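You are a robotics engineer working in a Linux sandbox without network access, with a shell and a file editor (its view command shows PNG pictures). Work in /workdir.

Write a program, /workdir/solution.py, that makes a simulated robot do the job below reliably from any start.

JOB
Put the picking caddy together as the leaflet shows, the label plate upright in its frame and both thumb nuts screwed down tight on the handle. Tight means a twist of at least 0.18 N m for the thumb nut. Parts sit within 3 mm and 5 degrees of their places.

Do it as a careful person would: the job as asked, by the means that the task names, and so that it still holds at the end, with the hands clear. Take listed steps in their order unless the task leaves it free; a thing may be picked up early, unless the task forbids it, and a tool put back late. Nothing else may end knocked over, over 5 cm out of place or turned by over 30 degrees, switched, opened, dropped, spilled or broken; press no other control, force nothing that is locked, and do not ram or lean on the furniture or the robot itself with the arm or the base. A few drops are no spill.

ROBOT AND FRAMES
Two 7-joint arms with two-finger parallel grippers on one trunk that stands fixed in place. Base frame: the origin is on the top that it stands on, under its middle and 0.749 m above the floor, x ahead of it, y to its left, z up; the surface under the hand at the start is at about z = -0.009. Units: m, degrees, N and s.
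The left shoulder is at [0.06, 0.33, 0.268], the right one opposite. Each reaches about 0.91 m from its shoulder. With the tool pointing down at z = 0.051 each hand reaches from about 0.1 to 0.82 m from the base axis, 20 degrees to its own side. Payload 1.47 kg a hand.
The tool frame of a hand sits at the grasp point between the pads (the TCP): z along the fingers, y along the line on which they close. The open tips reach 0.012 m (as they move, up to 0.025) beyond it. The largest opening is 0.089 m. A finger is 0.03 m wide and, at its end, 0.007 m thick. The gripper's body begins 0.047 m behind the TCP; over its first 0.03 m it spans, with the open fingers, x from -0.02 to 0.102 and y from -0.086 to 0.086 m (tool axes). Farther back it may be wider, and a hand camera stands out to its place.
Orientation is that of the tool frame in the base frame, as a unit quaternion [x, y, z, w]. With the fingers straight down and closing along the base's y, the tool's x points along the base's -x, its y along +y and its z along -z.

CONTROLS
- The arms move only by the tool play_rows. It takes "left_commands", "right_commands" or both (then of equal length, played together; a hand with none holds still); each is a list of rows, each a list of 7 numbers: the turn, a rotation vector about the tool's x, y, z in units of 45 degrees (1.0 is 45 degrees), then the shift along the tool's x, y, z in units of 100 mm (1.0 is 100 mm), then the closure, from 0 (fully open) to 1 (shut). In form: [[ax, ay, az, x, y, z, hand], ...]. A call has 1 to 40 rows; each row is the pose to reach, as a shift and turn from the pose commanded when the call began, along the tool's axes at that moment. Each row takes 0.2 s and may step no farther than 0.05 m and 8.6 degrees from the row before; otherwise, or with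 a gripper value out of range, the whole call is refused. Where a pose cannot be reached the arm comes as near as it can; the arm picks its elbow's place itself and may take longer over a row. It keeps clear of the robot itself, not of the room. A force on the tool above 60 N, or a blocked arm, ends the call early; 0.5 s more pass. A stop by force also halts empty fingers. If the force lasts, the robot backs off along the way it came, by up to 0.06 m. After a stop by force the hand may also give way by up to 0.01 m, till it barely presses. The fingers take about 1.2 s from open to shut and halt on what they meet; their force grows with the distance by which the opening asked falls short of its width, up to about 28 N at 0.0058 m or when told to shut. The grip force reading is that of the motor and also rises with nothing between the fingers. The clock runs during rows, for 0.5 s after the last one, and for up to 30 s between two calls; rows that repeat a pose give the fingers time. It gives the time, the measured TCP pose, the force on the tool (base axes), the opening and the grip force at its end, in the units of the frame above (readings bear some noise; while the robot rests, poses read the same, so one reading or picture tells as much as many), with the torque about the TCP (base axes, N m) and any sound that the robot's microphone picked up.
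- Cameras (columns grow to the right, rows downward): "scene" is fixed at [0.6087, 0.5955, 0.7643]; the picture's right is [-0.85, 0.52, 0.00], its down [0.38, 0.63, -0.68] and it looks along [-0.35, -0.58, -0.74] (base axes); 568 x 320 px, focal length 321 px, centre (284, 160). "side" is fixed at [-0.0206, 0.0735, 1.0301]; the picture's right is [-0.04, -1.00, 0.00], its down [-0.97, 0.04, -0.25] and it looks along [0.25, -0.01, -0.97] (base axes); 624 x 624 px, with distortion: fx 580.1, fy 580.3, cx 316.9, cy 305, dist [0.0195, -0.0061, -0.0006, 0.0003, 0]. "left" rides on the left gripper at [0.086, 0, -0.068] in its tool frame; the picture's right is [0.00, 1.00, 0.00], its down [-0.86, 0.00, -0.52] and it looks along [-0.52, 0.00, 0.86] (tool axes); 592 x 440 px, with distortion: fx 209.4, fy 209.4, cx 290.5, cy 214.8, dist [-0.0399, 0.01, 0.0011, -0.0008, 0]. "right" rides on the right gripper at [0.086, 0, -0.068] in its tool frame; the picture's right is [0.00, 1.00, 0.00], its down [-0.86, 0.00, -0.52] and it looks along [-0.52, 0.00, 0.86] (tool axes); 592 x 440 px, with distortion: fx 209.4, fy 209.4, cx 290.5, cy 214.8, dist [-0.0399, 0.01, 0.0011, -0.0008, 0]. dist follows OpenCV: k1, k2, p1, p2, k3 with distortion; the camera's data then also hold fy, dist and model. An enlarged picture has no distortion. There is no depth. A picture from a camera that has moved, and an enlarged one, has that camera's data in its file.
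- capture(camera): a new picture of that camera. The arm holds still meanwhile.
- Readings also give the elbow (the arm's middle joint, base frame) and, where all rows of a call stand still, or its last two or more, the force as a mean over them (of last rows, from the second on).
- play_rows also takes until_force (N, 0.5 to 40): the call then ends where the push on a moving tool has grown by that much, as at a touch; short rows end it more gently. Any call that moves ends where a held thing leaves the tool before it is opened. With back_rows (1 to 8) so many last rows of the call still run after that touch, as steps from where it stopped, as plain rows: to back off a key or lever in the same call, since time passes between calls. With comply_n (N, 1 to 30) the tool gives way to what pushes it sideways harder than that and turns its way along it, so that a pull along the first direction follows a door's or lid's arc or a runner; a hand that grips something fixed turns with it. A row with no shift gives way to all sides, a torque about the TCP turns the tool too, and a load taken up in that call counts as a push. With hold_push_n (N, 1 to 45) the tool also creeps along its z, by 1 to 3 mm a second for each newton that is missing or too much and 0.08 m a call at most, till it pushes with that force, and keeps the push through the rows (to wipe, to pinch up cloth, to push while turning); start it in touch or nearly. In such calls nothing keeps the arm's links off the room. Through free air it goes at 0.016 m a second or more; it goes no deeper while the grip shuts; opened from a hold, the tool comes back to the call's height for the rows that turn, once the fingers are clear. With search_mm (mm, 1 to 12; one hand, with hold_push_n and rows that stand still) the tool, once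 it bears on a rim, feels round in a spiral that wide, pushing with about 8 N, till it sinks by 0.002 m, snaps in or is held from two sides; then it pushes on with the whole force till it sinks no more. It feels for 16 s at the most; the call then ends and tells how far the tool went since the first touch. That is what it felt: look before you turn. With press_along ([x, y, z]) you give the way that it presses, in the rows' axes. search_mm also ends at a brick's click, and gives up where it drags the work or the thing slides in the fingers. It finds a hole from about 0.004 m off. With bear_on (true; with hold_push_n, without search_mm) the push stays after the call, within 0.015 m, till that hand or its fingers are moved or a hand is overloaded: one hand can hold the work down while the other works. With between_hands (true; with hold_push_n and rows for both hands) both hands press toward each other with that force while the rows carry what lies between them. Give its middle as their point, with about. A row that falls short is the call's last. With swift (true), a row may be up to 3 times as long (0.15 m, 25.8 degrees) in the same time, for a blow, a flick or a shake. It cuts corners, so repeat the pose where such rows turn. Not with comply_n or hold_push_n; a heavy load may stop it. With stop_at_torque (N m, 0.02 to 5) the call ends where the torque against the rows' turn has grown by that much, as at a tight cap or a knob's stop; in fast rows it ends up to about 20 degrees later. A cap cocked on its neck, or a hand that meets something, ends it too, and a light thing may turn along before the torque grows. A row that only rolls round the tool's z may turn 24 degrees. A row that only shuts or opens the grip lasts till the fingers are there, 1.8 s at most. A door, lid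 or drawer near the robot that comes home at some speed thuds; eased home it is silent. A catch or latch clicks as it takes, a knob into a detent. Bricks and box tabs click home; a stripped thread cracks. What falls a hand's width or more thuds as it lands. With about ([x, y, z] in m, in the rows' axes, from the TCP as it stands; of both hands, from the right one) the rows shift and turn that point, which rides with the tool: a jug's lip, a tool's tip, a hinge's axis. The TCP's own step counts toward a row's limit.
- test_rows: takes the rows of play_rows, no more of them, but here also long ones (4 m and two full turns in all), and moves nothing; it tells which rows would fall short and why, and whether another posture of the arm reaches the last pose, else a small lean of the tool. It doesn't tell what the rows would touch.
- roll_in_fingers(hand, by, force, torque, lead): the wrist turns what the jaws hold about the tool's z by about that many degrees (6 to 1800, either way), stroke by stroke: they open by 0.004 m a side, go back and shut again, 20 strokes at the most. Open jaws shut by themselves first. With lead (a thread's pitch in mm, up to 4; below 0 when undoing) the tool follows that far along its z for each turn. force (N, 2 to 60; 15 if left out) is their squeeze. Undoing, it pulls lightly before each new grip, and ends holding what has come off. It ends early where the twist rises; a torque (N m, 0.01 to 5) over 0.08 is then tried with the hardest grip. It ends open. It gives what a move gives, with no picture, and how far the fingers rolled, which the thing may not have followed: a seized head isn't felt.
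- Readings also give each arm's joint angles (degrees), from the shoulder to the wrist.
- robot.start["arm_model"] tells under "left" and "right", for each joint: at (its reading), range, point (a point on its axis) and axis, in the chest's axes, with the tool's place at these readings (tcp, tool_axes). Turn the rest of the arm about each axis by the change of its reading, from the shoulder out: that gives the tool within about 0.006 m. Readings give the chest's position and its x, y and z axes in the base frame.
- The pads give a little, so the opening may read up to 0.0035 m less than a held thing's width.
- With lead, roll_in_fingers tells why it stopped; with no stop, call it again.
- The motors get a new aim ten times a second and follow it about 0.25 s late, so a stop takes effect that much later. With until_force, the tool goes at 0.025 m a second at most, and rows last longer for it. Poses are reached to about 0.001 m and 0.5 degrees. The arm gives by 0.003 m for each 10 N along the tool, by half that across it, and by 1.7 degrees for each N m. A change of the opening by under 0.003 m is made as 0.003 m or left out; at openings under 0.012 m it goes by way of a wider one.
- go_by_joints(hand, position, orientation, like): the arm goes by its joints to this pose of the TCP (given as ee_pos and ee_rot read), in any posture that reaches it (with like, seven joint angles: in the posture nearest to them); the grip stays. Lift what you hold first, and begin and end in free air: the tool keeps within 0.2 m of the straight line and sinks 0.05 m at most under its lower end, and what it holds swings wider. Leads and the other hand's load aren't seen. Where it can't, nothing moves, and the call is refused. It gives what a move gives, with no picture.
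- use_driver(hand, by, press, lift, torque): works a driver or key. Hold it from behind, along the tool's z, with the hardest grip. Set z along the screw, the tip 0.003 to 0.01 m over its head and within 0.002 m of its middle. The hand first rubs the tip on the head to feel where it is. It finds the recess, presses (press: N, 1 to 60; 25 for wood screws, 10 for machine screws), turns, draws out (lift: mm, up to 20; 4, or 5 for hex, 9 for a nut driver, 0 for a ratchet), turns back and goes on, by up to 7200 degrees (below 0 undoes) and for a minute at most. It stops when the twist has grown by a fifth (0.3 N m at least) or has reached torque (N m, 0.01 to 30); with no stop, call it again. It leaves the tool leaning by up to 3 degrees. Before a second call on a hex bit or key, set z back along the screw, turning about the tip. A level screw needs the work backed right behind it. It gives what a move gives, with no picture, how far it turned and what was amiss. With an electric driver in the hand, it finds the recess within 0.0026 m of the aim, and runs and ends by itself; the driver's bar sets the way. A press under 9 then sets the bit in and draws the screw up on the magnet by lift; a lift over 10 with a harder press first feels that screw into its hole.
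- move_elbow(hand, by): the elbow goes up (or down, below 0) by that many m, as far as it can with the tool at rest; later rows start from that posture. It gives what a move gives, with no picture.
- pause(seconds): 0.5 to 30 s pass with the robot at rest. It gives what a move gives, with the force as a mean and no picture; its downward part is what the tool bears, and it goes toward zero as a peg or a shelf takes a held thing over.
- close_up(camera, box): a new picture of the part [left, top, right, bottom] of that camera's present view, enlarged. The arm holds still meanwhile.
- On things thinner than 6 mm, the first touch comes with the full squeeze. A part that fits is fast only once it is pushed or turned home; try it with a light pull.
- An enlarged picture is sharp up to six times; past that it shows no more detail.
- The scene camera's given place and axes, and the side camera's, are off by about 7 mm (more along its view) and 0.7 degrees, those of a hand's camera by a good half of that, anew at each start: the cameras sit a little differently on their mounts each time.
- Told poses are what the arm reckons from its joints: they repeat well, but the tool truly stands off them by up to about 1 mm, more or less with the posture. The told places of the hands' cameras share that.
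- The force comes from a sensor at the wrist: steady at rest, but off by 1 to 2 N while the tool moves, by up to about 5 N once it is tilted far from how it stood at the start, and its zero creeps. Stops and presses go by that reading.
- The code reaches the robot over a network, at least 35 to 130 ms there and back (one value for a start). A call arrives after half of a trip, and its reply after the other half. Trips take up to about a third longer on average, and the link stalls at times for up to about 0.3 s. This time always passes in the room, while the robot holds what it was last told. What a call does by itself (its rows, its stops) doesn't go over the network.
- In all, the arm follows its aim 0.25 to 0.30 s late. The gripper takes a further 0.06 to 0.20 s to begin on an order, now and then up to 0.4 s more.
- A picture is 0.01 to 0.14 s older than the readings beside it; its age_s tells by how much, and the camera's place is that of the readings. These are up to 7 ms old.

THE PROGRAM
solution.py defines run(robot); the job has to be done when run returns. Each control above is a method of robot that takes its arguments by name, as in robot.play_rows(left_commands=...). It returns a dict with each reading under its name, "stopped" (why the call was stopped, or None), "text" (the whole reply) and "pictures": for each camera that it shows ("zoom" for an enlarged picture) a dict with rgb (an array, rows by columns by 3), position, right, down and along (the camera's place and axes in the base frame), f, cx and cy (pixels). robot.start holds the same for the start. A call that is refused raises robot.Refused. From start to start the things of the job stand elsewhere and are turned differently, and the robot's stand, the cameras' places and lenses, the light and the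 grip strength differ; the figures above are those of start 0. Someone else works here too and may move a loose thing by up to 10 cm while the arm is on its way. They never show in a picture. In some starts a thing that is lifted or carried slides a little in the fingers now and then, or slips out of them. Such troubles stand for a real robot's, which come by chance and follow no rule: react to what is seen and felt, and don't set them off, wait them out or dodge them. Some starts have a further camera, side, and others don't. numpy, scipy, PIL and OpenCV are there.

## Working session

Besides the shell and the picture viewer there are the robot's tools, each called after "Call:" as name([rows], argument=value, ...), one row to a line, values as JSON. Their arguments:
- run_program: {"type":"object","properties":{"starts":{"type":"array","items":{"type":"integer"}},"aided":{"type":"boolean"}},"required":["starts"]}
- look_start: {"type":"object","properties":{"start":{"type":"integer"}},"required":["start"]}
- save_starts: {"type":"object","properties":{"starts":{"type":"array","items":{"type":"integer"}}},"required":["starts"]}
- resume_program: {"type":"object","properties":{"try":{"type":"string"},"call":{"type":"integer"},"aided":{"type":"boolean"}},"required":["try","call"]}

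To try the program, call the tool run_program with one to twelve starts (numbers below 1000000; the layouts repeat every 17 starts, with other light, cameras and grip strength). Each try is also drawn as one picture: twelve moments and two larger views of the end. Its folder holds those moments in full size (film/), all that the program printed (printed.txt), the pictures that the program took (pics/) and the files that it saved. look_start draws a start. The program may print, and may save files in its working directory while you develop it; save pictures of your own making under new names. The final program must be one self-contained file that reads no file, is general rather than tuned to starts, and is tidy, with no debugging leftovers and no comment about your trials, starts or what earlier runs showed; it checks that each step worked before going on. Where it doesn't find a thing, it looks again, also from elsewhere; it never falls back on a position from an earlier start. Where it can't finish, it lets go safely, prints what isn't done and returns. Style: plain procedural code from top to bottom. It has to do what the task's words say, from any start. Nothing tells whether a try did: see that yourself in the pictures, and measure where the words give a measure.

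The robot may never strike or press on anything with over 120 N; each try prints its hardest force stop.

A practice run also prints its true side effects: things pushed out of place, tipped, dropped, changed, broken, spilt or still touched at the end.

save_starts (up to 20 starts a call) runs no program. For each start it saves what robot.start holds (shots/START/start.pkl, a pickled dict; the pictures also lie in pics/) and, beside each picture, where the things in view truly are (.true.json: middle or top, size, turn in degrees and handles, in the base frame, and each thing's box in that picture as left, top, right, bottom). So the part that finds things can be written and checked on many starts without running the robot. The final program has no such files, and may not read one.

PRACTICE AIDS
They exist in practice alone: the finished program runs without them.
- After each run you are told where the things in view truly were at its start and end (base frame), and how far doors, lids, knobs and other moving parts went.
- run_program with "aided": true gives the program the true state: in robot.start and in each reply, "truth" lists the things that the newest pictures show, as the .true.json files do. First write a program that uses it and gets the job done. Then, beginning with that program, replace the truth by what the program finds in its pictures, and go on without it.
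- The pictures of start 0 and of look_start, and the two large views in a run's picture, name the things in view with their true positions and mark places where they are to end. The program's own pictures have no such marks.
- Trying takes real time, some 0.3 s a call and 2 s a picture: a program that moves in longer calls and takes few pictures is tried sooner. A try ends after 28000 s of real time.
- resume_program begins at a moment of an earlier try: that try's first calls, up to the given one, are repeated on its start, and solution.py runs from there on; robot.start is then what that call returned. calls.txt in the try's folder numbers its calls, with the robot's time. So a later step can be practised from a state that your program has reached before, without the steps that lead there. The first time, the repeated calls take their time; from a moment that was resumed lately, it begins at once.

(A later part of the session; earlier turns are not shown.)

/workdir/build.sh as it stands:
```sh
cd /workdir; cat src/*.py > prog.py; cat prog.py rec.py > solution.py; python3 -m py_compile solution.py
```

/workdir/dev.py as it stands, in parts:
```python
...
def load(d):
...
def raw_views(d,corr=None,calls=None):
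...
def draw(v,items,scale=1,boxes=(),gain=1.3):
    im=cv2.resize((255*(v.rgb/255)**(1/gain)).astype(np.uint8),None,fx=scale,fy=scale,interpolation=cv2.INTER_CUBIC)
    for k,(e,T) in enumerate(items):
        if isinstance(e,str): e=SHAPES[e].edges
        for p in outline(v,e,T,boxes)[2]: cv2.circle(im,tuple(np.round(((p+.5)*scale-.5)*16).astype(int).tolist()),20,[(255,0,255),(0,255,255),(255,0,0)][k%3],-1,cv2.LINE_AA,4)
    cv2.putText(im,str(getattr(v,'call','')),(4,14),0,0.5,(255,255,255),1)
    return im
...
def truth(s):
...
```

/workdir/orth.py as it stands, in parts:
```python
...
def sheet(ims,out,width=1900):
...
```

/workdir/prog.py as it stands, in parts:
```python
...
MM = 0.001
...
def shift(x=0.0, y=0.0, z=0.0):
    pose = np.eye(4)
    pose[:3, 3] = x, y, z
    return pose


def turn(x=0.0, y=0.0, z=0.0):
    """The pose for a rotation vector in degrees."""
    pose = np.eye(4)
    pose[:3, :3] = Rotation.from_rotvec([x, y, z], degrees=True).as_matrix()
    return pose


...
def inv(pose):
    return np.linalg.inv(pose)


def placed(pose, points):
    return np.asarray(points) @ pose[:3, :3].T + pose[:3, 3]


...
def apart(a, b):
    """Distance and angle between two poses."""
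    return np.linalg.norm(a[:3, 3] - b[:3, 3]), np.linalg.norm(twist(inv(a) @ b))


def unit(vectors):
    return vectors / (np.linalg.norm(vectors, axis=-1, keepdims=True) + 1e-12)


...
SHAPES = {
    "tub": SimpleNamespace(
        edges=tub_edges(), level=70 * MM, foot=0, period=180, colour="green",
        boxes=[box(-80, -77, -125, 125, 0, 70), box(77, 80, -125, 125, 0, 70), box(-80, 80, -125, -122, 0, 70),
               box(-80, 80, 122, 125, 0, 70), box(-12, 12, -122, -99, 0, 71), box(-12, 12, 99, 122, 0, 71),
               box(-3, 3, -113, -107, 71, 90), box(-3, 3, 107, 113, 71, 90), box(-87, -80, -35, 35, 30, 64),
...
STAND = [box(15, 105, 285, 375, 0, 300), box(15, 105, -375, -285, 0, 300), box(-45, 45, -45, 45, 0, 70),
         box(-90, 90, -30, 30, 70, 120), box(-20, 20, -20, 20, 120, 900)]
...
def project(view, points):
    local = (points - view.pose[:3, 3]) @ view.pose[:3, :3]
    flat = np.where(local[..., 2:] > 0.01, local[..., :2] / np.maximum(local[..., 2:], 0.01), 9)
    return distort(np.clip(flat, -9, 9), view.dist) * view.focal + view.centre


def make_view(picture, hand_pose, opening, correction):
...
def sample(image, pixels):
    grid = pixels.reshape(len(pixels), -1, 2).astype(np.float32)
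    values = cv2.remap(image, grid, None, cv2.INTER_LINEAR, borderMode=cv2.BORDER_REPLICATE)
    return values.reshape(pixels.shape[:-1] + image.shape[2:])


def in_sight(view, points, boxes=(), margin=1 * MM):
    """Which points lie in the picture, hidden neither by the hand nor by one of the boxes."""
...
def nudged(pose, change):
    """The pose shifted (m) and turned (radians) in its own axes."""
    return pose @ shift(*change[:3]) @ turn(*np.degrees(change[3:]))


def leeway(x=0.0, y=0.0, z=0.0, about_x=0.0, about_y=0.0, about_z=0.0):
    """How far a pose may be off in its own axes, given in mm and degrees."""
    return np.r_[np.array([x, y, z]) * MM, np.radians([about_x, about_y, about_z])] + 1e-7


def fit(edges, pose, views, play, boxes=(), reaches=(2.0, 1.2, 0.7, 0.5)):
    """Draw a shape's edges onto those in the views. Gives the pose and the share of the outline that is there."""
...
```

```bash
cd /workdir && head -16 runs/008_start0/log.txt; grep -h -o '"tilt": [0-9.]*' shots/*/pics/*.true.json | sort | uniq -c
cat > src/27_find.py <<'E'


# ---------------------------------------------------------------- finding things

def likeness(colour, rgb):
    """How well pixels go with the name of a colour, from 0 to 1."""
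    r, g, b = np.moveaxis(rgb + 4, -1, 0)
    most = np.maximum(np.maximum(r, g), b)
    grey = np.minimum(np.minimum(r, g), b) / most
    first, second = {"green": (g / r - 1.2, g / b - 1.0), "dark": (grey - 0.5, 1 - most / 115),
                     "light": (grey - 0.62, most / 80 - 1), "yellow": (g / r - 0.7, 0.7 - grey),
                     "orange": (0.8 - g / r, 0.6 - grey)}[colour]
    return np.clip(0.5 + 5 * np.minimum(first, second), 0, 1)


def plan_view(views, grid, colour):
    """What the views agree on in a level plane: the direction of edges (as a doubled angle), and the colour."""
    total, weights = 0, 0.3
    for view in views:
        steep = -unit(grid[::4, ::4] - view.pose[:3, 3])[..., 2]
        weight = in_sight(view, grid[::4, ::4], STAND, 4 * MM) * np.clip(2.5 * steep - 1.2, 0, 1)
        if weight.any():
            image = sample(view.image, project(view, grid))
            dx, dy = np.gradient(image, axis=(0, 1))
            xx, xy, yy = (np.einsum("ijk,ijk->ij", a, b) for a, b in ((dx, dx), (dx, dy), (dy, dy)))
            size = xx + yy + (3 + 0.05 * image[..., 1]) ** 2
            weight = cv2.resize(weight, grid.shape[1::-1])[..., None]
            total = total + weight * np.dstack([(xx - yy) / size, 2 * xy / size, likeness(colour, image)])
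            weights = weights + weight
    return cv2.GaussianBlur((0 * grid + total / weights).astype(np.float32), (0, 0), 0.8)


def colour_share(shape, pose, views, boxes):
    spots = placed(pose, shape.spots)
    found = [sample(view.image, project(view, spots))[in_sight(view, spots, boxes)] for view in views]
    return likeness(shape.colour, np.concatenate(found)).sum() / (sum(map(len, found)) + 1)


def find(shape, views, low, high, table, boxes, count=1):
    """The best poses of a shape between two corners of the table."""
    cell, level = 2 * MM, table + shape.foot + shape.level
    edges = shape.edges[(np.abs(shape.edges[:, 2] - shape.level) < 2 * MM) & (np.abs(shape.edges[:, 5]) < 0.1)]
    rim = int(np.hypot(*shape.edges[:, :2].T).max() / cell) + 2
    axes = [np.arange(a - rim * cell, b + rim * cell, cell) for a, b in zip(low, high)]
    grid = np.stack(np.meshgrid(*axes, [level], indexing="ij"), -1)[:, :, 0]
    plan = plan_view(views, grid, shape.colour)
    scores = np.full(np.array(plan.shape[:2]) - 2 * rim, -9.0)
    yaws = np.zeros_like(scores)
    for yaw in np.arange(0, shape.period, 130 / rim):
        pattern = np.zeros((2 * rim + 1, 2 * rim + 1, 3), np.float32)
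        (i, j), (k, m) = (np.round(placed(turn(z=yaw), points)[:, :2] / cell + rim).astype(int).T
                          for points in (edges[:, :3], shape.spots))
        x, y, _ = placed(turn(z=yaw), edges[:, 3:6]).T
        np.add.at(pattern, (i, j), np.c_[y * y - x * x, -2 * x * y, 0 * x] / len(i))
        np.add.at(pattern, (k, m, 2), 0.3 / len(k))
        score = cv2.matchTemplate(plan, pattern, cv2.TM_CCORR)
        yaws[score > scores] = yaw
        scores = np.maximum(scores, score)
    found = []
    for _ in range(count + 3):
        i, j = np.unravel_index(np.argmax(scores), scores.shape)
        first = scores[i, j]  # DEBUG
        cv2.circle(scores, (int(j), int(i)), 10, -9, -1)
        pose = shift(*grid[i + rim, j + rim, :2], table + shape.foot) @ turn(z=yaws[i, j])
        pose, support = fit(shape.edges, pose, views, leeway(8, 8, 4, 0, 0, 5), boxes, (8, 5, 3, 1.5, 0.8))
        share = colour_share(shape, pose, views, boxes)
        CANDIDATES.append((pose, first, support, share))  # DEBUG
        if support > 0.35 and share > 0.5:
            found.append((support * share, pose))
    best = []
    for _, pose in sorted(found, key=lambda entry: -entry[0]):
        if all(apart(pose, other)[0] > 20 * MM for other in best):
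            best.append(pose)
    return best[:count]
CANDIDATES = []  # DEBUG
E
cat > t5.py <<'E'
from dev import *
np.set_printoptions(precision=2)
for d in ['runs/007_start2']+sorted(glob.glob('runs/008_*')):
    corr=pickle.load(open(d+'/corr.pkl','rb')); V=raw_views(d,corr); s=int(d.split('start')[1]); T=truth(s)
    ty=T['tub'][0][1,3]; tz=T['nut'][0][2,3]
    for n,ts in T.items():
        if len(sys.argv)>1 and n not in sys.argv: continue
        t0=time.time(); prog.CANDIDATES.clear()
        r=find(SHAPES[n],V,(0.1,-0.5) if n=='tub' else (-0.05,ty-0.6),(0.5,0.5) if n=='tub' else (0.75,ty+0.5),-0.005 if n=='tub' else tz,STAND,len(ts))
        good=[c for c in prog.CANDIDATES if min(apart(c[0],t)[0] for t in ts)<0.007]; bad=[c for c in prog.CANDIDATES if min(apart(c[0],t)[0] for t in ts)>=0.007]
        ok=len(r)==len(ts) and all(min(apart(p,t)[0] for t in ts)<0.007 for p in r)
        b=max(bad,key=lambda c:c[2]*c[3]) if bad else None
        print(s,n,ok,np.min([c[1:] for c in good],0) if good else None,(np.array(b[1:]),round(min(apart(b[0],t)[0] for t in ts)*1e3)) if b else None,round(time.time()-t0,1))
E
python3 t5.py | sort -k2,2 -s | sed 's/array//'
```

```text
[1] left [  0.38 -19.84   0.32  19.96   0.11   0.  ] [71.8, -27.6, -41.3, 120.6, -18.1, 81.4, -143.1]
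[4] [-10.6, -30.9, -46.1, 120.2, -21.9, 82.7, 20.4]
[5] [-27.0, -24.4, -34.9, 120.8, -14.0, 79.9, 12.8] None (np.float64(0.0007680971179171193), np.float64(0.38093367744730794))
[6] right [4.4000e-01 2.8890e+01 3.2000e-01 3.3111e+02 1.1000e-01 0.0000e+00] [34.0, -7.2, -4.8, 109.7, -0.5, 77.4, -150.6]
[9] [-28.1, -24.3, -34.1, 120.8, -13.4, 80.0, 12.5]
[10] [-42.4, -21.3, -22.9, 121.1, -8.2, 78.8, 7.6] None (np.float64(0.0005179844941947336), np.float64(0.1586764975557579))
[11] None [ 0.9 -0.2  0.1] [ 0.02 -0.21 -0.  ] [-21.8, -54.1, -31.6, 139.0, -21.4, 81.4, -22.1]
[13] None [ 0.3 -0.5  0.2] [-0.02  0.01  0.13] [22.3, -45.0, -53.1, 123.3, -19.5, 88.1, -90.3]
[15] None [-0.2 -0.6 -0.1] [ 0.03 -0.14  0.13] [64.0, -32.6, -70.3, 107.6, -19.2, 94.8, -130.2]
[17] None [ 0.6 -0.6  0.3] [-0.02 -0.19  0.11] [8.3, -53.8, -11.2, 151.0, -10.2, 62.7, 3.1]
[19] None [ 0.1  0.2 -0.1] [-0.21 -0.03 -0.04] [-15.3, -11.9, 36.7, 113.7, -8.2, 88.8, 131.1]
[21] None [-0.3 -0.1  0.1] [0.12 0.16 0.19] [-3.6, -18.3, 47.9, 117.1, -5.2, 92.3, 131.2]
[23] None [ 0.  -0.2 -0.6] [ 0.02 -0.11 -0.04] [27.5, -44.2, 21.3, 130.0, 14.7, 92.1, 63.6]
[25] None [ 0.2 -0.5  0.1] [0.08 0.01 0.23] [48.7, -54.1, -6.1, 151.6, 0.4, 63.0, -16.1]
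[27] None [-0.6 -0.3 -0.1] [-0.07  0.04 -0.11] [79.1, -5.8, -45.7, 107.0, 8.0, 86.1, -127.2]
[31] None [ 0.4 -0.2 -0.6] [-0.  -0.1  0. ] [-34.1, -49.2, -24.8, 139.7, -13.5, 78.4, -30.5]
    744 "tilt": 0
2 divider True [0.87 0.56 0.98] (([0.85, 0.31, 0.74]), 224) 2.0
0 divider True [0.89 0.51 0.99] (([0.8 , 0.34, 0.59]), 188) 2.0
1 divider True [0.91 0.56 0.99] (([0.79, 0.31, 0.18]), 235) 2.0
10 divider True [0.94 0.53 0.99] (([0.79, 0.29, 0.39]), 191) 2.0
12 divider True [0.96 0.58 0.99] (([0.76, 0.32, 0.88]), 169) 2.1
15 divider True [0.9  0.44 0.97] (([0.69, 0.29, 0.1 ]), 236) 2.0
3 divider True [0.9  0.49 0.98] (([0.77, 0.21, 0.77]), 179) 2.1
4 divider True [0.9  0.58 0.98] (([0.81, 0.29, 0.56]), 213) 2.0
5 divider True [0.9  0.57 0.99] (([0.79, 0.29, 0.46]), 215) 2.0
6 divider True [0.92 0.56 0.99] (([0.74, 0.28, 0.79]), 177) 2.1
7 divider True [0.88 0.49 0.99] (([0.76, 0.3 , 0.74]), 177) 2.0
8 divider True [0.9  0.57 0.99] (([0.79, 0.38, 0.23]), 311) 2.0
9 divider True [0.91 0.53 0.99] (([0.8 , 0.34, 0.26]), 301) 2.1
2 handle True [0.87 0.65 0.99] (([0.63, 0.41, 0.96]), 10) 3.2
0 handle True [0.83 0.61 0.98] (([0.6 , 0.4 , 0.98]), 10) 3.1
1 handle True [0.9  0.66 0.96] (([0.63, 0.44, 0.94]), 7) 3.1
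10 handle True [0.81 0.62 0.97] (([0.6 , 0.42, 0.97]), 8) 2.9
12 handle True [0.75 0.66 0.98] (([0.54, 0.41, 0.87]), 16) 3.0
15 handle True [0.8  0.55 0.99] (([0.62, 0.37, 0.99]), 18) 3.2
3 handle True [0.82 0.56 0.93] (([0.58, 0.35, 0.92]), 17) 3.1
4 handle True [0.83 0.64 0.99] (([0.6 , 0.43, 0.99]), 11) 3.1
5 handle True [0.84 0.58 0.99] (([0.58, 0.4 , 0.95]), 8) 3.0
6 handle True [0.75 0.67 0.99] (([0.56, 0.44, 0.99]), 9) 3.0
7 handle True [0.9  0.65 0.99] (([0.64, 0.4 , 0.99]), 17) 3.1
8 handle True [0.83 0.64 0.99] (([0.62, 0.28, 0.86]), 307) 3.1
9 handle True [0.83 0.61 0.99] (([0.62, 0.4 , 0.99]), 9) 3.1
2 label True [0.88 0.47 0.99] (([0.75, 0.32, 0.49]), 325) 1.6
0 label True [0.92 0.6  0.99] (([0.82, 0.38, 0.97]), 214) 1.5
1 label True [0.93 0.59 0.99] (([0.8 , 0.38, 0.97]), 216) 1.6
10 label True [0.86 0.52 0.99] (([0.8 , 0.36, 0.84]), 205) 1.4
12 label True [0.91 0.56 0.99] (([0.78, 0.39, 0.98]), 205) 1.6
15 label True [0.83 0.47 0.86] (([0.79, 0.39, 0.9 ]), 205) 1.6
3 label True [0.84 0.46 0.99] (([0.79, 0.38, 0.85]), 417) 1.6
4 label True [0.91 0.6  0.99] (([0.8 , 0.37, 0.95]), 203) 1.6
5 label True [0.91 0.57 0.99] (([0.81, 0.27, 0.96]), 205) 1.6
6 label True [0.84 0.46 0.99] (([0.76, 0.38, 0.77]), 205) 1.6
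7 label True [0.88 0.57 0.99] (([0.8 , 0.38, 0.99]), 360) 1.6
8 label True [0.86 0.58 0.98] (([0.78, 0.34, 0.98]), 214) 1.6
9 label True [0.86 0.5  0.96] (([0.79, 0.31, 0.88]), 204) 1.5
2 leaflet True [1.05 0.72 0.94] (([1.  , 0.58, 0.78]), 13) 9.2
0 leaflet True [1.08 0.72 0.98] (([1.  , 0.6 , 0.86]), 16) 9.7
1 leaflet True [1.08 0.71 0.97] (([1.03, 0.57, 0.85]), 14) 9.5
10 leaflet True [1.07 0.72 0.95] (([1.04, 0.56, 0.78]), 12) 9.3
12 leaflet True [1.09 0.81 0.99] (([1.06, 0.6 , 0.99]), 8) 9.6
15 leaflet True [0.97 0.61 0.84] (([0.93, 0.43, 0.75]), 35) 9.4
3 leaflet True [1.1  0.73 0.96] (([1.03, 0.56, 0.87]), 17) 9.4
4 leaflet True [1.1  0.74 0.99] (([1.03, 0.59, 0.85]), 14) 9.3
5 leaflet True [1.07 0.71 0.99] (([1.02, 0.6 , 0.89]), 18) 9.2
6 leaflet True [1.08 0.77 0.98] (([1.03, 0.6 , 0.82]), 13) 9.8
7 leaflet True [1.06 0.79 0.93] (([1.02, 0.63, 0.81]), 14) 9.5
8 leaflet True [1.03 0.68 0.95] (([0.97, 0.57, 0.88]), 11) 9.7
9 leaflet True [1.07 0.7  0.95] (([1.04, 0.61, 0.87]), 12) 9.3
2 nut True [0.66 0.58 0.94] (([0.43, 0.22, 0.85]), 476) 1.2
0 nut True [0.75 0.64 0.91] (([0.42, 0.22, 0.85]), 147) 1.1
1 nut True [0.76 0.64 0.93] (([0.41, 0.22, 0.89]), 193) 1.2
10 nut True [0.75 0.65 0.93] (([0.43, 0.23, 0.93]), 652) 1.0
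12 nut True [0.73 0.57 0.98] (([0.41, 0.29, 0.91]), 64) 1.1
15 nut True [0.68 0.55 0.7 ] (([0.4 , 0.21, 0.99]), 361) 1.0
3 nut True [0.72 0.54 0.87] (([0.39, 0.21, 0.97]), 177) 1.2
4 nut True [0.71 0.58 0.88] (([0.38, 0.22, 0.95]), 276) 1.0
5 nut True [0.72 0.53 0.95] (([0.4 , 0.16, 0.99]), 358) 1.1
6 nut True [0.72 0.51 0.99] (([0.38, 0.23, 0.86]), 656) 1.1
7 nut True [0.78 0.59 0.96] (([0.39, 0.22, 0.95]), 355) 1.1
8 nut True [0.76 0.6  0.98] (([0.37, 0.14, 0.93]), 75) 1.1
9 nut True [0.63 0.43 0.96] (([0.39, 0.2 , 0.81]), 529) 1.1
2 partition True [0.96 0.61 0.99] (([0.87, 0.34, 0.45]), 300) 3.3
0 partition True [0.81 0.56 0.91] (([0.76, 0.43, 0.71]), 49) 3.2
1 partition True [0.84 0.66 0.99] (([0.8 , 0.36, 0.02]), 349) 3.1
10 partition True [0.83 0.62 0.99] (([0.84, 0.39, 0.03]), 306) 3.1
12 partition True [0.81 0.65 0.99] (([0.79, 0.53, 0.99]), 16) 3.1
15 partition True [0.8  0.5  0.84] (([0.8 , 0.45, 0.04]), 256) 3.2
3 partition True [0.86 0.54 0.99] (([0.85, 0.32, 0.17]), 332) 3.2
4 partition True [0.94 0.56 0.99] (([0.84, 0.38, 0.07]), 328) 3.2
5 partition True [0.83 0.46 0.98] (([0.79, 0.32, 0.78]), 44) 3.2
6 partition True [0.82 0.53 0.99] (([0.82, 0.44, 0.21]), 348) 3.1
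7 partition True [0.83 0.63 0.99] (([0.82, 0.36, 0.02]), 306) 3.2
8 partition True [0.83 0.61 0.99] (([0.83, 0.46, 0.07]), 253) 3.2
9 partition True [0.83 0.54 0.99] (([0.85, 0.33, 0.24]), 306) 3.1
2 tub True [0.81 0.59 0.99] (([0.51, 0.38, 0.76]), 25) 2.3
0 tub True [0.89 0.62 1.  ] (([0.53, 0.38, 0.72]), 27) 2.3
1 tub True [0.84 0.63 1.  ] (([0.51, 0.37, 0.75]), 23) 2.2
10 tub True [0.81 0.64 1.  ] (([0.51, 0.37, 0.78]), 25) 2.3
12 tub True [0.96 0.55 0.99] (([0.58, 0.38, 0.8 ]), 21) 2.3
15 tub True [0.92 0.61 1.  ] (([0.56, 0.35, 0.73]), 22) 2.3
3 tub True [0.89 0.59 1.  ] (([0.54, 0.38, 0.76]), 24) 2.2
4 tub True [0.95 0.6  1.  ] (([0.56, 0.38, 0.73]), 26) 2.2
5 tub True [0.98 0.63 1.  ] (([0.59, 0.41, 0.76]), 26) 2.2
6 tub True [0.9  0.57 1.  ] (([0.57, 0.31, 0.74]), 24) 2.3
7 tub True [0.97 0.58 1.  ] (([0.56, 0.36, 0.75]), 26) 2.3
8 tub True [0.98 0.62 1.  ] (([0.57, 0.39, 0.73]), 27) 2.3
9 tub True [1.   0.61 1.  ] (([0.58, 0.38, 0.72]), 24) 2.3
```

```bash
cd /workdir && grep -n "close_up" -B3 -A3 runs/006_start11/solution.py | head -60; cat lib0.py | head -70; python3 - <<'E'
import pickle
P=pickle.load(open('runs/006_start11/pics.pkl','rb'))
for p in P:
    if p['tag']!='cal': print(p['tag'],p['rgb'].shape,round(p['f']),end='; ')
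E
```

```text
24-    return r
25-P=[]
26-def shot(robot,h,box=None,tag=''):
27:    r=robot.capture(camera=h) if box is None else robot.close_up(camera=h,box=[int(b) for b in box])
28-    pic=dict(r['pictures'][h if box is None else 'zoom']); pic['tag']=tag; pic['hand']=h
29-    if h in('left','right'): pic['pose']=pose(h); pic['width']=S['last'][h+'_width']
30-    P.append(pic); return r
import numpy as np, time, pickle
from scipy.spatial.transform import Rotation as Rot
S={}
def pose(h):
    r=S['last']; return np.array(r[h+'_ee_pos']),Rot.from_quat(r[h+'_ee_rot']).as_matrix()
def down(yaw,pitch=0,roll=0):
    return Rot.from_euler('z',yaw,degrees=True).as_matrix()@np.diag([-1.,1,-1])@Rot.from_euler('yx',[pitch,roll],degrees=True).as_matrix()
def rows_to(h,wps,grip,step=0.04):
    p0,R0=pose(h); p,R=p0,R0; rows=[]
    for q,Q in wps:
        q=np.array(q,float); rv=Rot.from_matrix(R.T@Q).as_rotvec()
        n=int(max(1,np.ceil(np.linalg.norm(q-p)/step),np.ceil(np.degrees(np.linalg.norm(rv))/8)))
        for i in range(1,n+1):
            pi=p+(q-p)*i/n; Ri=R@Rot.from_rotvec(rv*i/n).as_matrix()
            rows.append([*(Rot.from_matrix(R0.T@Ri).as_rotvec(degrees=True)/45),*(R0.T@(pi-p0)*10),grip])
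        p,R=q,Q
    return [[float(x) for x in r] for r in rows]
def move(robot,h,p,R,grip=0,step=0.04,say=False,**k):
    t=time.time()
    r=robot.play_rows(**{h+'_commands':rows_to(h,[(p,R)],grip,step)},**k); S['last']=r
    q,Q=pose(h)
    print('move',h,np.round(p,4),'err',np.round((q-p)*1000,1),np.round(Rot.from_matrix(R.T@Q).as_rotvec(degrees=True),2),r['stopped'],r[h+'_joint angles'],'F',r[h+'_force'],'w',r[h+'_width'],list(r['pictures']),round(time.time()-t,1))
    if say: print(r['text'])
    return r
P=[]
def shot(robot,h,box=None,tag=''):
    r=robot.capture(camera=h) if box is None else robot.close_up(camera=h,box=[int(b) for b in box])
    pic=dict(r['pictures'][h if box is None else 'zoom']); pic['tag']=tag; pic['hand']=h
    if h in('left','right'): pic['pose']=pose(h); pic['width']=S['last'][h+'_width']
    P.append(pic); return r
def dump():
    pickle.dump(P,open('pics.pkl','wb'))
SH={'left':np.array([0.06,0.33]),'right':np.array([0.06,-0.33])}
D=np.diag([-1.,1,-1])
def ori(yaw,lean=(0,0)):
    return Rot.from_rotvec([lean[0],lean[1],0],degrees=True).as_matrix()@down(yaw)
def polar(h,p,R):
    d=np.array(p[:2])-SH[h]; az=np.degrees(np.arctan2(d[1],d[0]))
    ax=np.cross([0,0,-1],R[:,2]); s=np.linalg.norm(ax)
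    lean=ax/max(s,1e-9)*np.degrees(np.arctan2(s,-R[2,2]))
    U=Rot.from_rotvec(-lean,degrees=True).as_matrix()@R@D
    yaw=np.degrees(np.arctan2(U[1,0],U[0,0]))
    return np.array([np.hypot(*d),az,p[2],(yaw-az)%360,lean[0],lean[1]])
def unpolar(h,s):
    a=np.radians(s[1]); return np.array([*(SH[h]+s[0]*np.array([np.cos(a),np.sin(a)])),s[2]]),ori(s[3]+s[1],s[4:6])
def now(h):
    s=polar(h,*pose(h)); q7=S['last'][h+'_joint angles'][6]
    want=180+(q7 if h=='left' else -q7)
    s[3]=want+(s[3]-want+180)%360-180
    return s
def arc(h,a,b,n=None):
    n=n or int(max(1,abs(a[1]-b[1])/15,abs(a[3]+a[1]-b[3]-b[1])/45)+0.99)
    return [unpolar(h,a+(b-a)*i/n) for i in range(1,n+1)]
def rel(h,wps,grip=0):
    p0,R0=pose(h)
    return [[float(x) for x in [*(Rot.from_matrix(R0.T@R).as_rotvec(degrees=True)/45),*(R0.T@(np.array(p)-p0)*10),grip]] for p,R in wps]
def dense(h,wps,step=0.04):
    p,R=pose(h); out=[]
    for q,Q in wps:
        q=np.array(q,float); rv=Rot.from_matrix(R.T@Q).as_rotvec()
        n=int(max(1,np.ceil(np.linalg.norm(q-p)/step),np.ceil(np.degrees(np.linalg.norm(rv))/7.5)))
        out+=[(p+(q-p)*i/n,R@Rot.from_rotvec(rv*i/n).as_matrix()) for i in range(1,n+1)]
        p,R=q,Q
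    return out
def follow(robot,h,wps,grip=0,step=0.04,hold=2,quiet=False,**k):
    d=dense(h,wps,step); d+=[d[-1]]*hold
    for i in range(0,len(d),20):
        r=robot.play_rows(**{h+'_commands':rel(h,d[i:i+20],grip)},**k); S['last']=r
        if r['stopped']: break
    q,Q=pose(h); p,R=wps[-1]
fingers (444, 592, 3) 1039; fingers (444, 592, 3) 1039; mid (440, 592, 3) 209; midz (444, 592, 3) 790; midz (444, 592, 3) 821; midz (444, 592, 3) 998; midz (444, 592, 3) 1013; midz (444, 592, 3) 997; midz (444, 592, 3) 1017; postL (440, 592, 3) 209; postLz (444, 592, 3) 823; postR (440, 592, 3) 209; postRz (444, 592, 3) 829; frame (440, 592, 3) 209; framez (444, 592, 3) 787; framez (444, 592, 3) 799; framez (444, 592, 3) 1017; framez (444, 592, 3) 1036; framez (444, 592, 3) 976; framez (444, 592, 3) 978; far (440, 592, 3) 209; farz (444, 592, 3) 786; farz (444, 592, 3) 799; farz (444, 592, 3) 987; farz (444, 592, 3) 988; farz (444, 592, 3) 1040; farz (444, 592, 3) 1028; framefront (440, 592, 3) 209; framefrontz (444, 592, 3) 983; framefrontz (444, 592, 3) 1005; lab1 (440, 592, 3) 209; lab1z (444, 592, 3) 786; lab1z (444, 592, 3) 597; lab2 (440, 592, 3) 209; lab2z (444, 592, 3) 802; lab2z (444, 592, 3) 589; div (440, 592, 3) 209; divz (444, 592, 3) 795; divz (444, 592, 3) 616; par1 (440, 592, 3) 209; par1z (444, 592, 3) 511; par1z (444, 592, 3) 510; par1z (444, 592, 3) 501; par2 (440, 592, 3) 209; par2z (444, 592, 3) 504; par2z (444, 592, 3) 509; par2z (444, 592, 3) 508; par3 (440, 592, 3) 209; par3z (444, 592, 3) 507; par3z (444, 592, 3) 501; par3z (444, 592, 3) 500; par3z (444, 592, 3) 607; par3z (444, 592, 3) 607; par3z (444, 592, 3) 599; han (440, 592, 3) 209; hanz (444, 592, 3) 608; hanz (444, 592, 3) 614; hanz (444, 592, 3) 612; hanz (444, 592, 3) 1174; nut (440, 592, 3) 209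; nutz (444, 592, 3) 1210; nut2 (440, 592, 3) 209; nut2z (444, 592, 3) 987; nut2 (440, 592, 3) 209; nut2z (444, 592, 3) 988; grip (444, 592, 3) 491; grip (444, 592, 3) 491; grip (444, 592, 3) 491; grip (444, 592, 3) 491; grip (444, 592, 3) 491; grip (444, 592, 3) 491; 
```

```bash
cd /workdir && ls runs/008_start0/film; cat runs/008_start0/printed.txt | head; cat runs/008_start0/calls.txt | head -8; python3 - <<'E'
import pickle
s,l=pickle.load(open('runs/008_start0/rec.pkl','rb'))
print(l[0][2]['text']); print([k for k in l[0][2]])
E
```

```text
00_0s.png
01_8s.png
02_21s.png
03_27s.png
04_41s.png
05_46s.png
06_58s.png
07_65s.png
08_79s.png
09_84s.png
10_96s.png
11_100s.png
[47] None [-0.1  0.8  0.2] [-0.03 -0.06 -0.15] [61.3, -4.7, -28.9, 107.1, 9.6, 86.2, -128.8]

1 1.2 s play_rows
2 3.5 s play_rows
3 8.5 s play_rows
4 10.9 s play_rows
5 12.1 s move_elbow
6 13.3 s play_rows
7 15.6 s play_rows
8 20.6 s play_rows
clock: 1.2
left_ee_pos: [0.4165, 0.2015, 0.32]
left_ee_rot: [-0.001, 1.0, 0.001, 0.0]
left_force: [0.0, 0.0, -0.4]
left_ft_torque: [0.0, 0.01, 0.0]
left_width: 0.0888
left_grip_force: 0.1
left_joint angles: [71.8, -27.6, -41.3, 120.6, -18.1, 81.4, -143.1]
left_elbow: [0.061, 0.4371, 0.546]
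right_ee_pos: [0.4478, -0.1159, 0.2622]
right_ee_rot: [0.0, 1.0, 0.001, -0.001]
right_force: [0.1, 0.0, -0.1]
right_ft_torque: [-0.01, 0.02, 0.0]
right_width: 0.0888
right_grip_force: 0.1
right_joint angles: [34.2, -6.3, -5.0, 118.2, -0.5, 68.1, -150.7]
right_elbow: [0.0789, -0.3231, 0.5649]
left joints allow a turn about the tool's z of: [80.0, -340.0]
chest position: [-0.0001, -0.0003, 0.2679]
chest axes: [[1.0, 0.0, 0.0], [0.0, 1.0, 0.0], [0.0, 0.0, 1.0]]
['stopped', 'text', 'clock', 'left_ee_pos', 'left_ee_rot', 'left_force', 'left_ft_torque', 'left_width', 'left_grip_force', 'left_joint angles', 'left_elbow', 'right_ee_pos', 'right_ee_rot', 'right_force', 'right_ft_torque', 'right_width', 'right_grip_force', 'right_joint angles', 'right_elbow', "left joints allow a turn about the tool's z of", 'chest position', 'chest axes', 'truth', 'pictures']
```

```bash
cd /workdir && cat > t6.py <<'E'
from dev import *
P=pickle.load(open('runs/006_start11/pics.pkl','rb')); F=pickle.load(open('fix11.pkl','rb'))
print(type(F), F.keys() if isinstance(F,dict) else len(F))
def mv(p):
    T=np.eye(4); T[:3,3],T[:3,:3]=p['pose']; v=make_view(p,T,p['width'],nudged(np.eye(4),F[p['hand']][:6])); v.call=p['tag']; return v
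V=[mv(p) for p in P]
T=truth(11)
for tags in (['cal'],['mid','postL','postR','frame','far'],['midz','postLz','postRz','framez','farz']):
    p,s=fit(SHAPES['tub'].edges,T['tub'][0],[v for v in V if v.call in tags],leeway(5,5,3,0,0,3),[],(4,2,1,.7,.5)); print((inv(T['tub'][0])@p)[:3,3]*1e3,s)
Z=[v for v in V if v.call in ('midz','postLz','framez','framefrontz','lab1z')]
sheet([draw(v,[('tub',p)],0.8,gain=1.6) for v in [Z[k] for k in (0,1,2,3,6,7,9,10,11,13,14,15)]],'pics/m.png',1910)
E
python3 t6.py
```

```text
<class 'dict'> dict_keys(['left', 'right'])
[ 0.3441 -0.1085 -4.0329] 0.5667740850076243
[ 0.1854 -0.672  -0.5259] 0.582902554044952
[-0.0139 -0.5614 -0.6945] 0.47501188850709125
```

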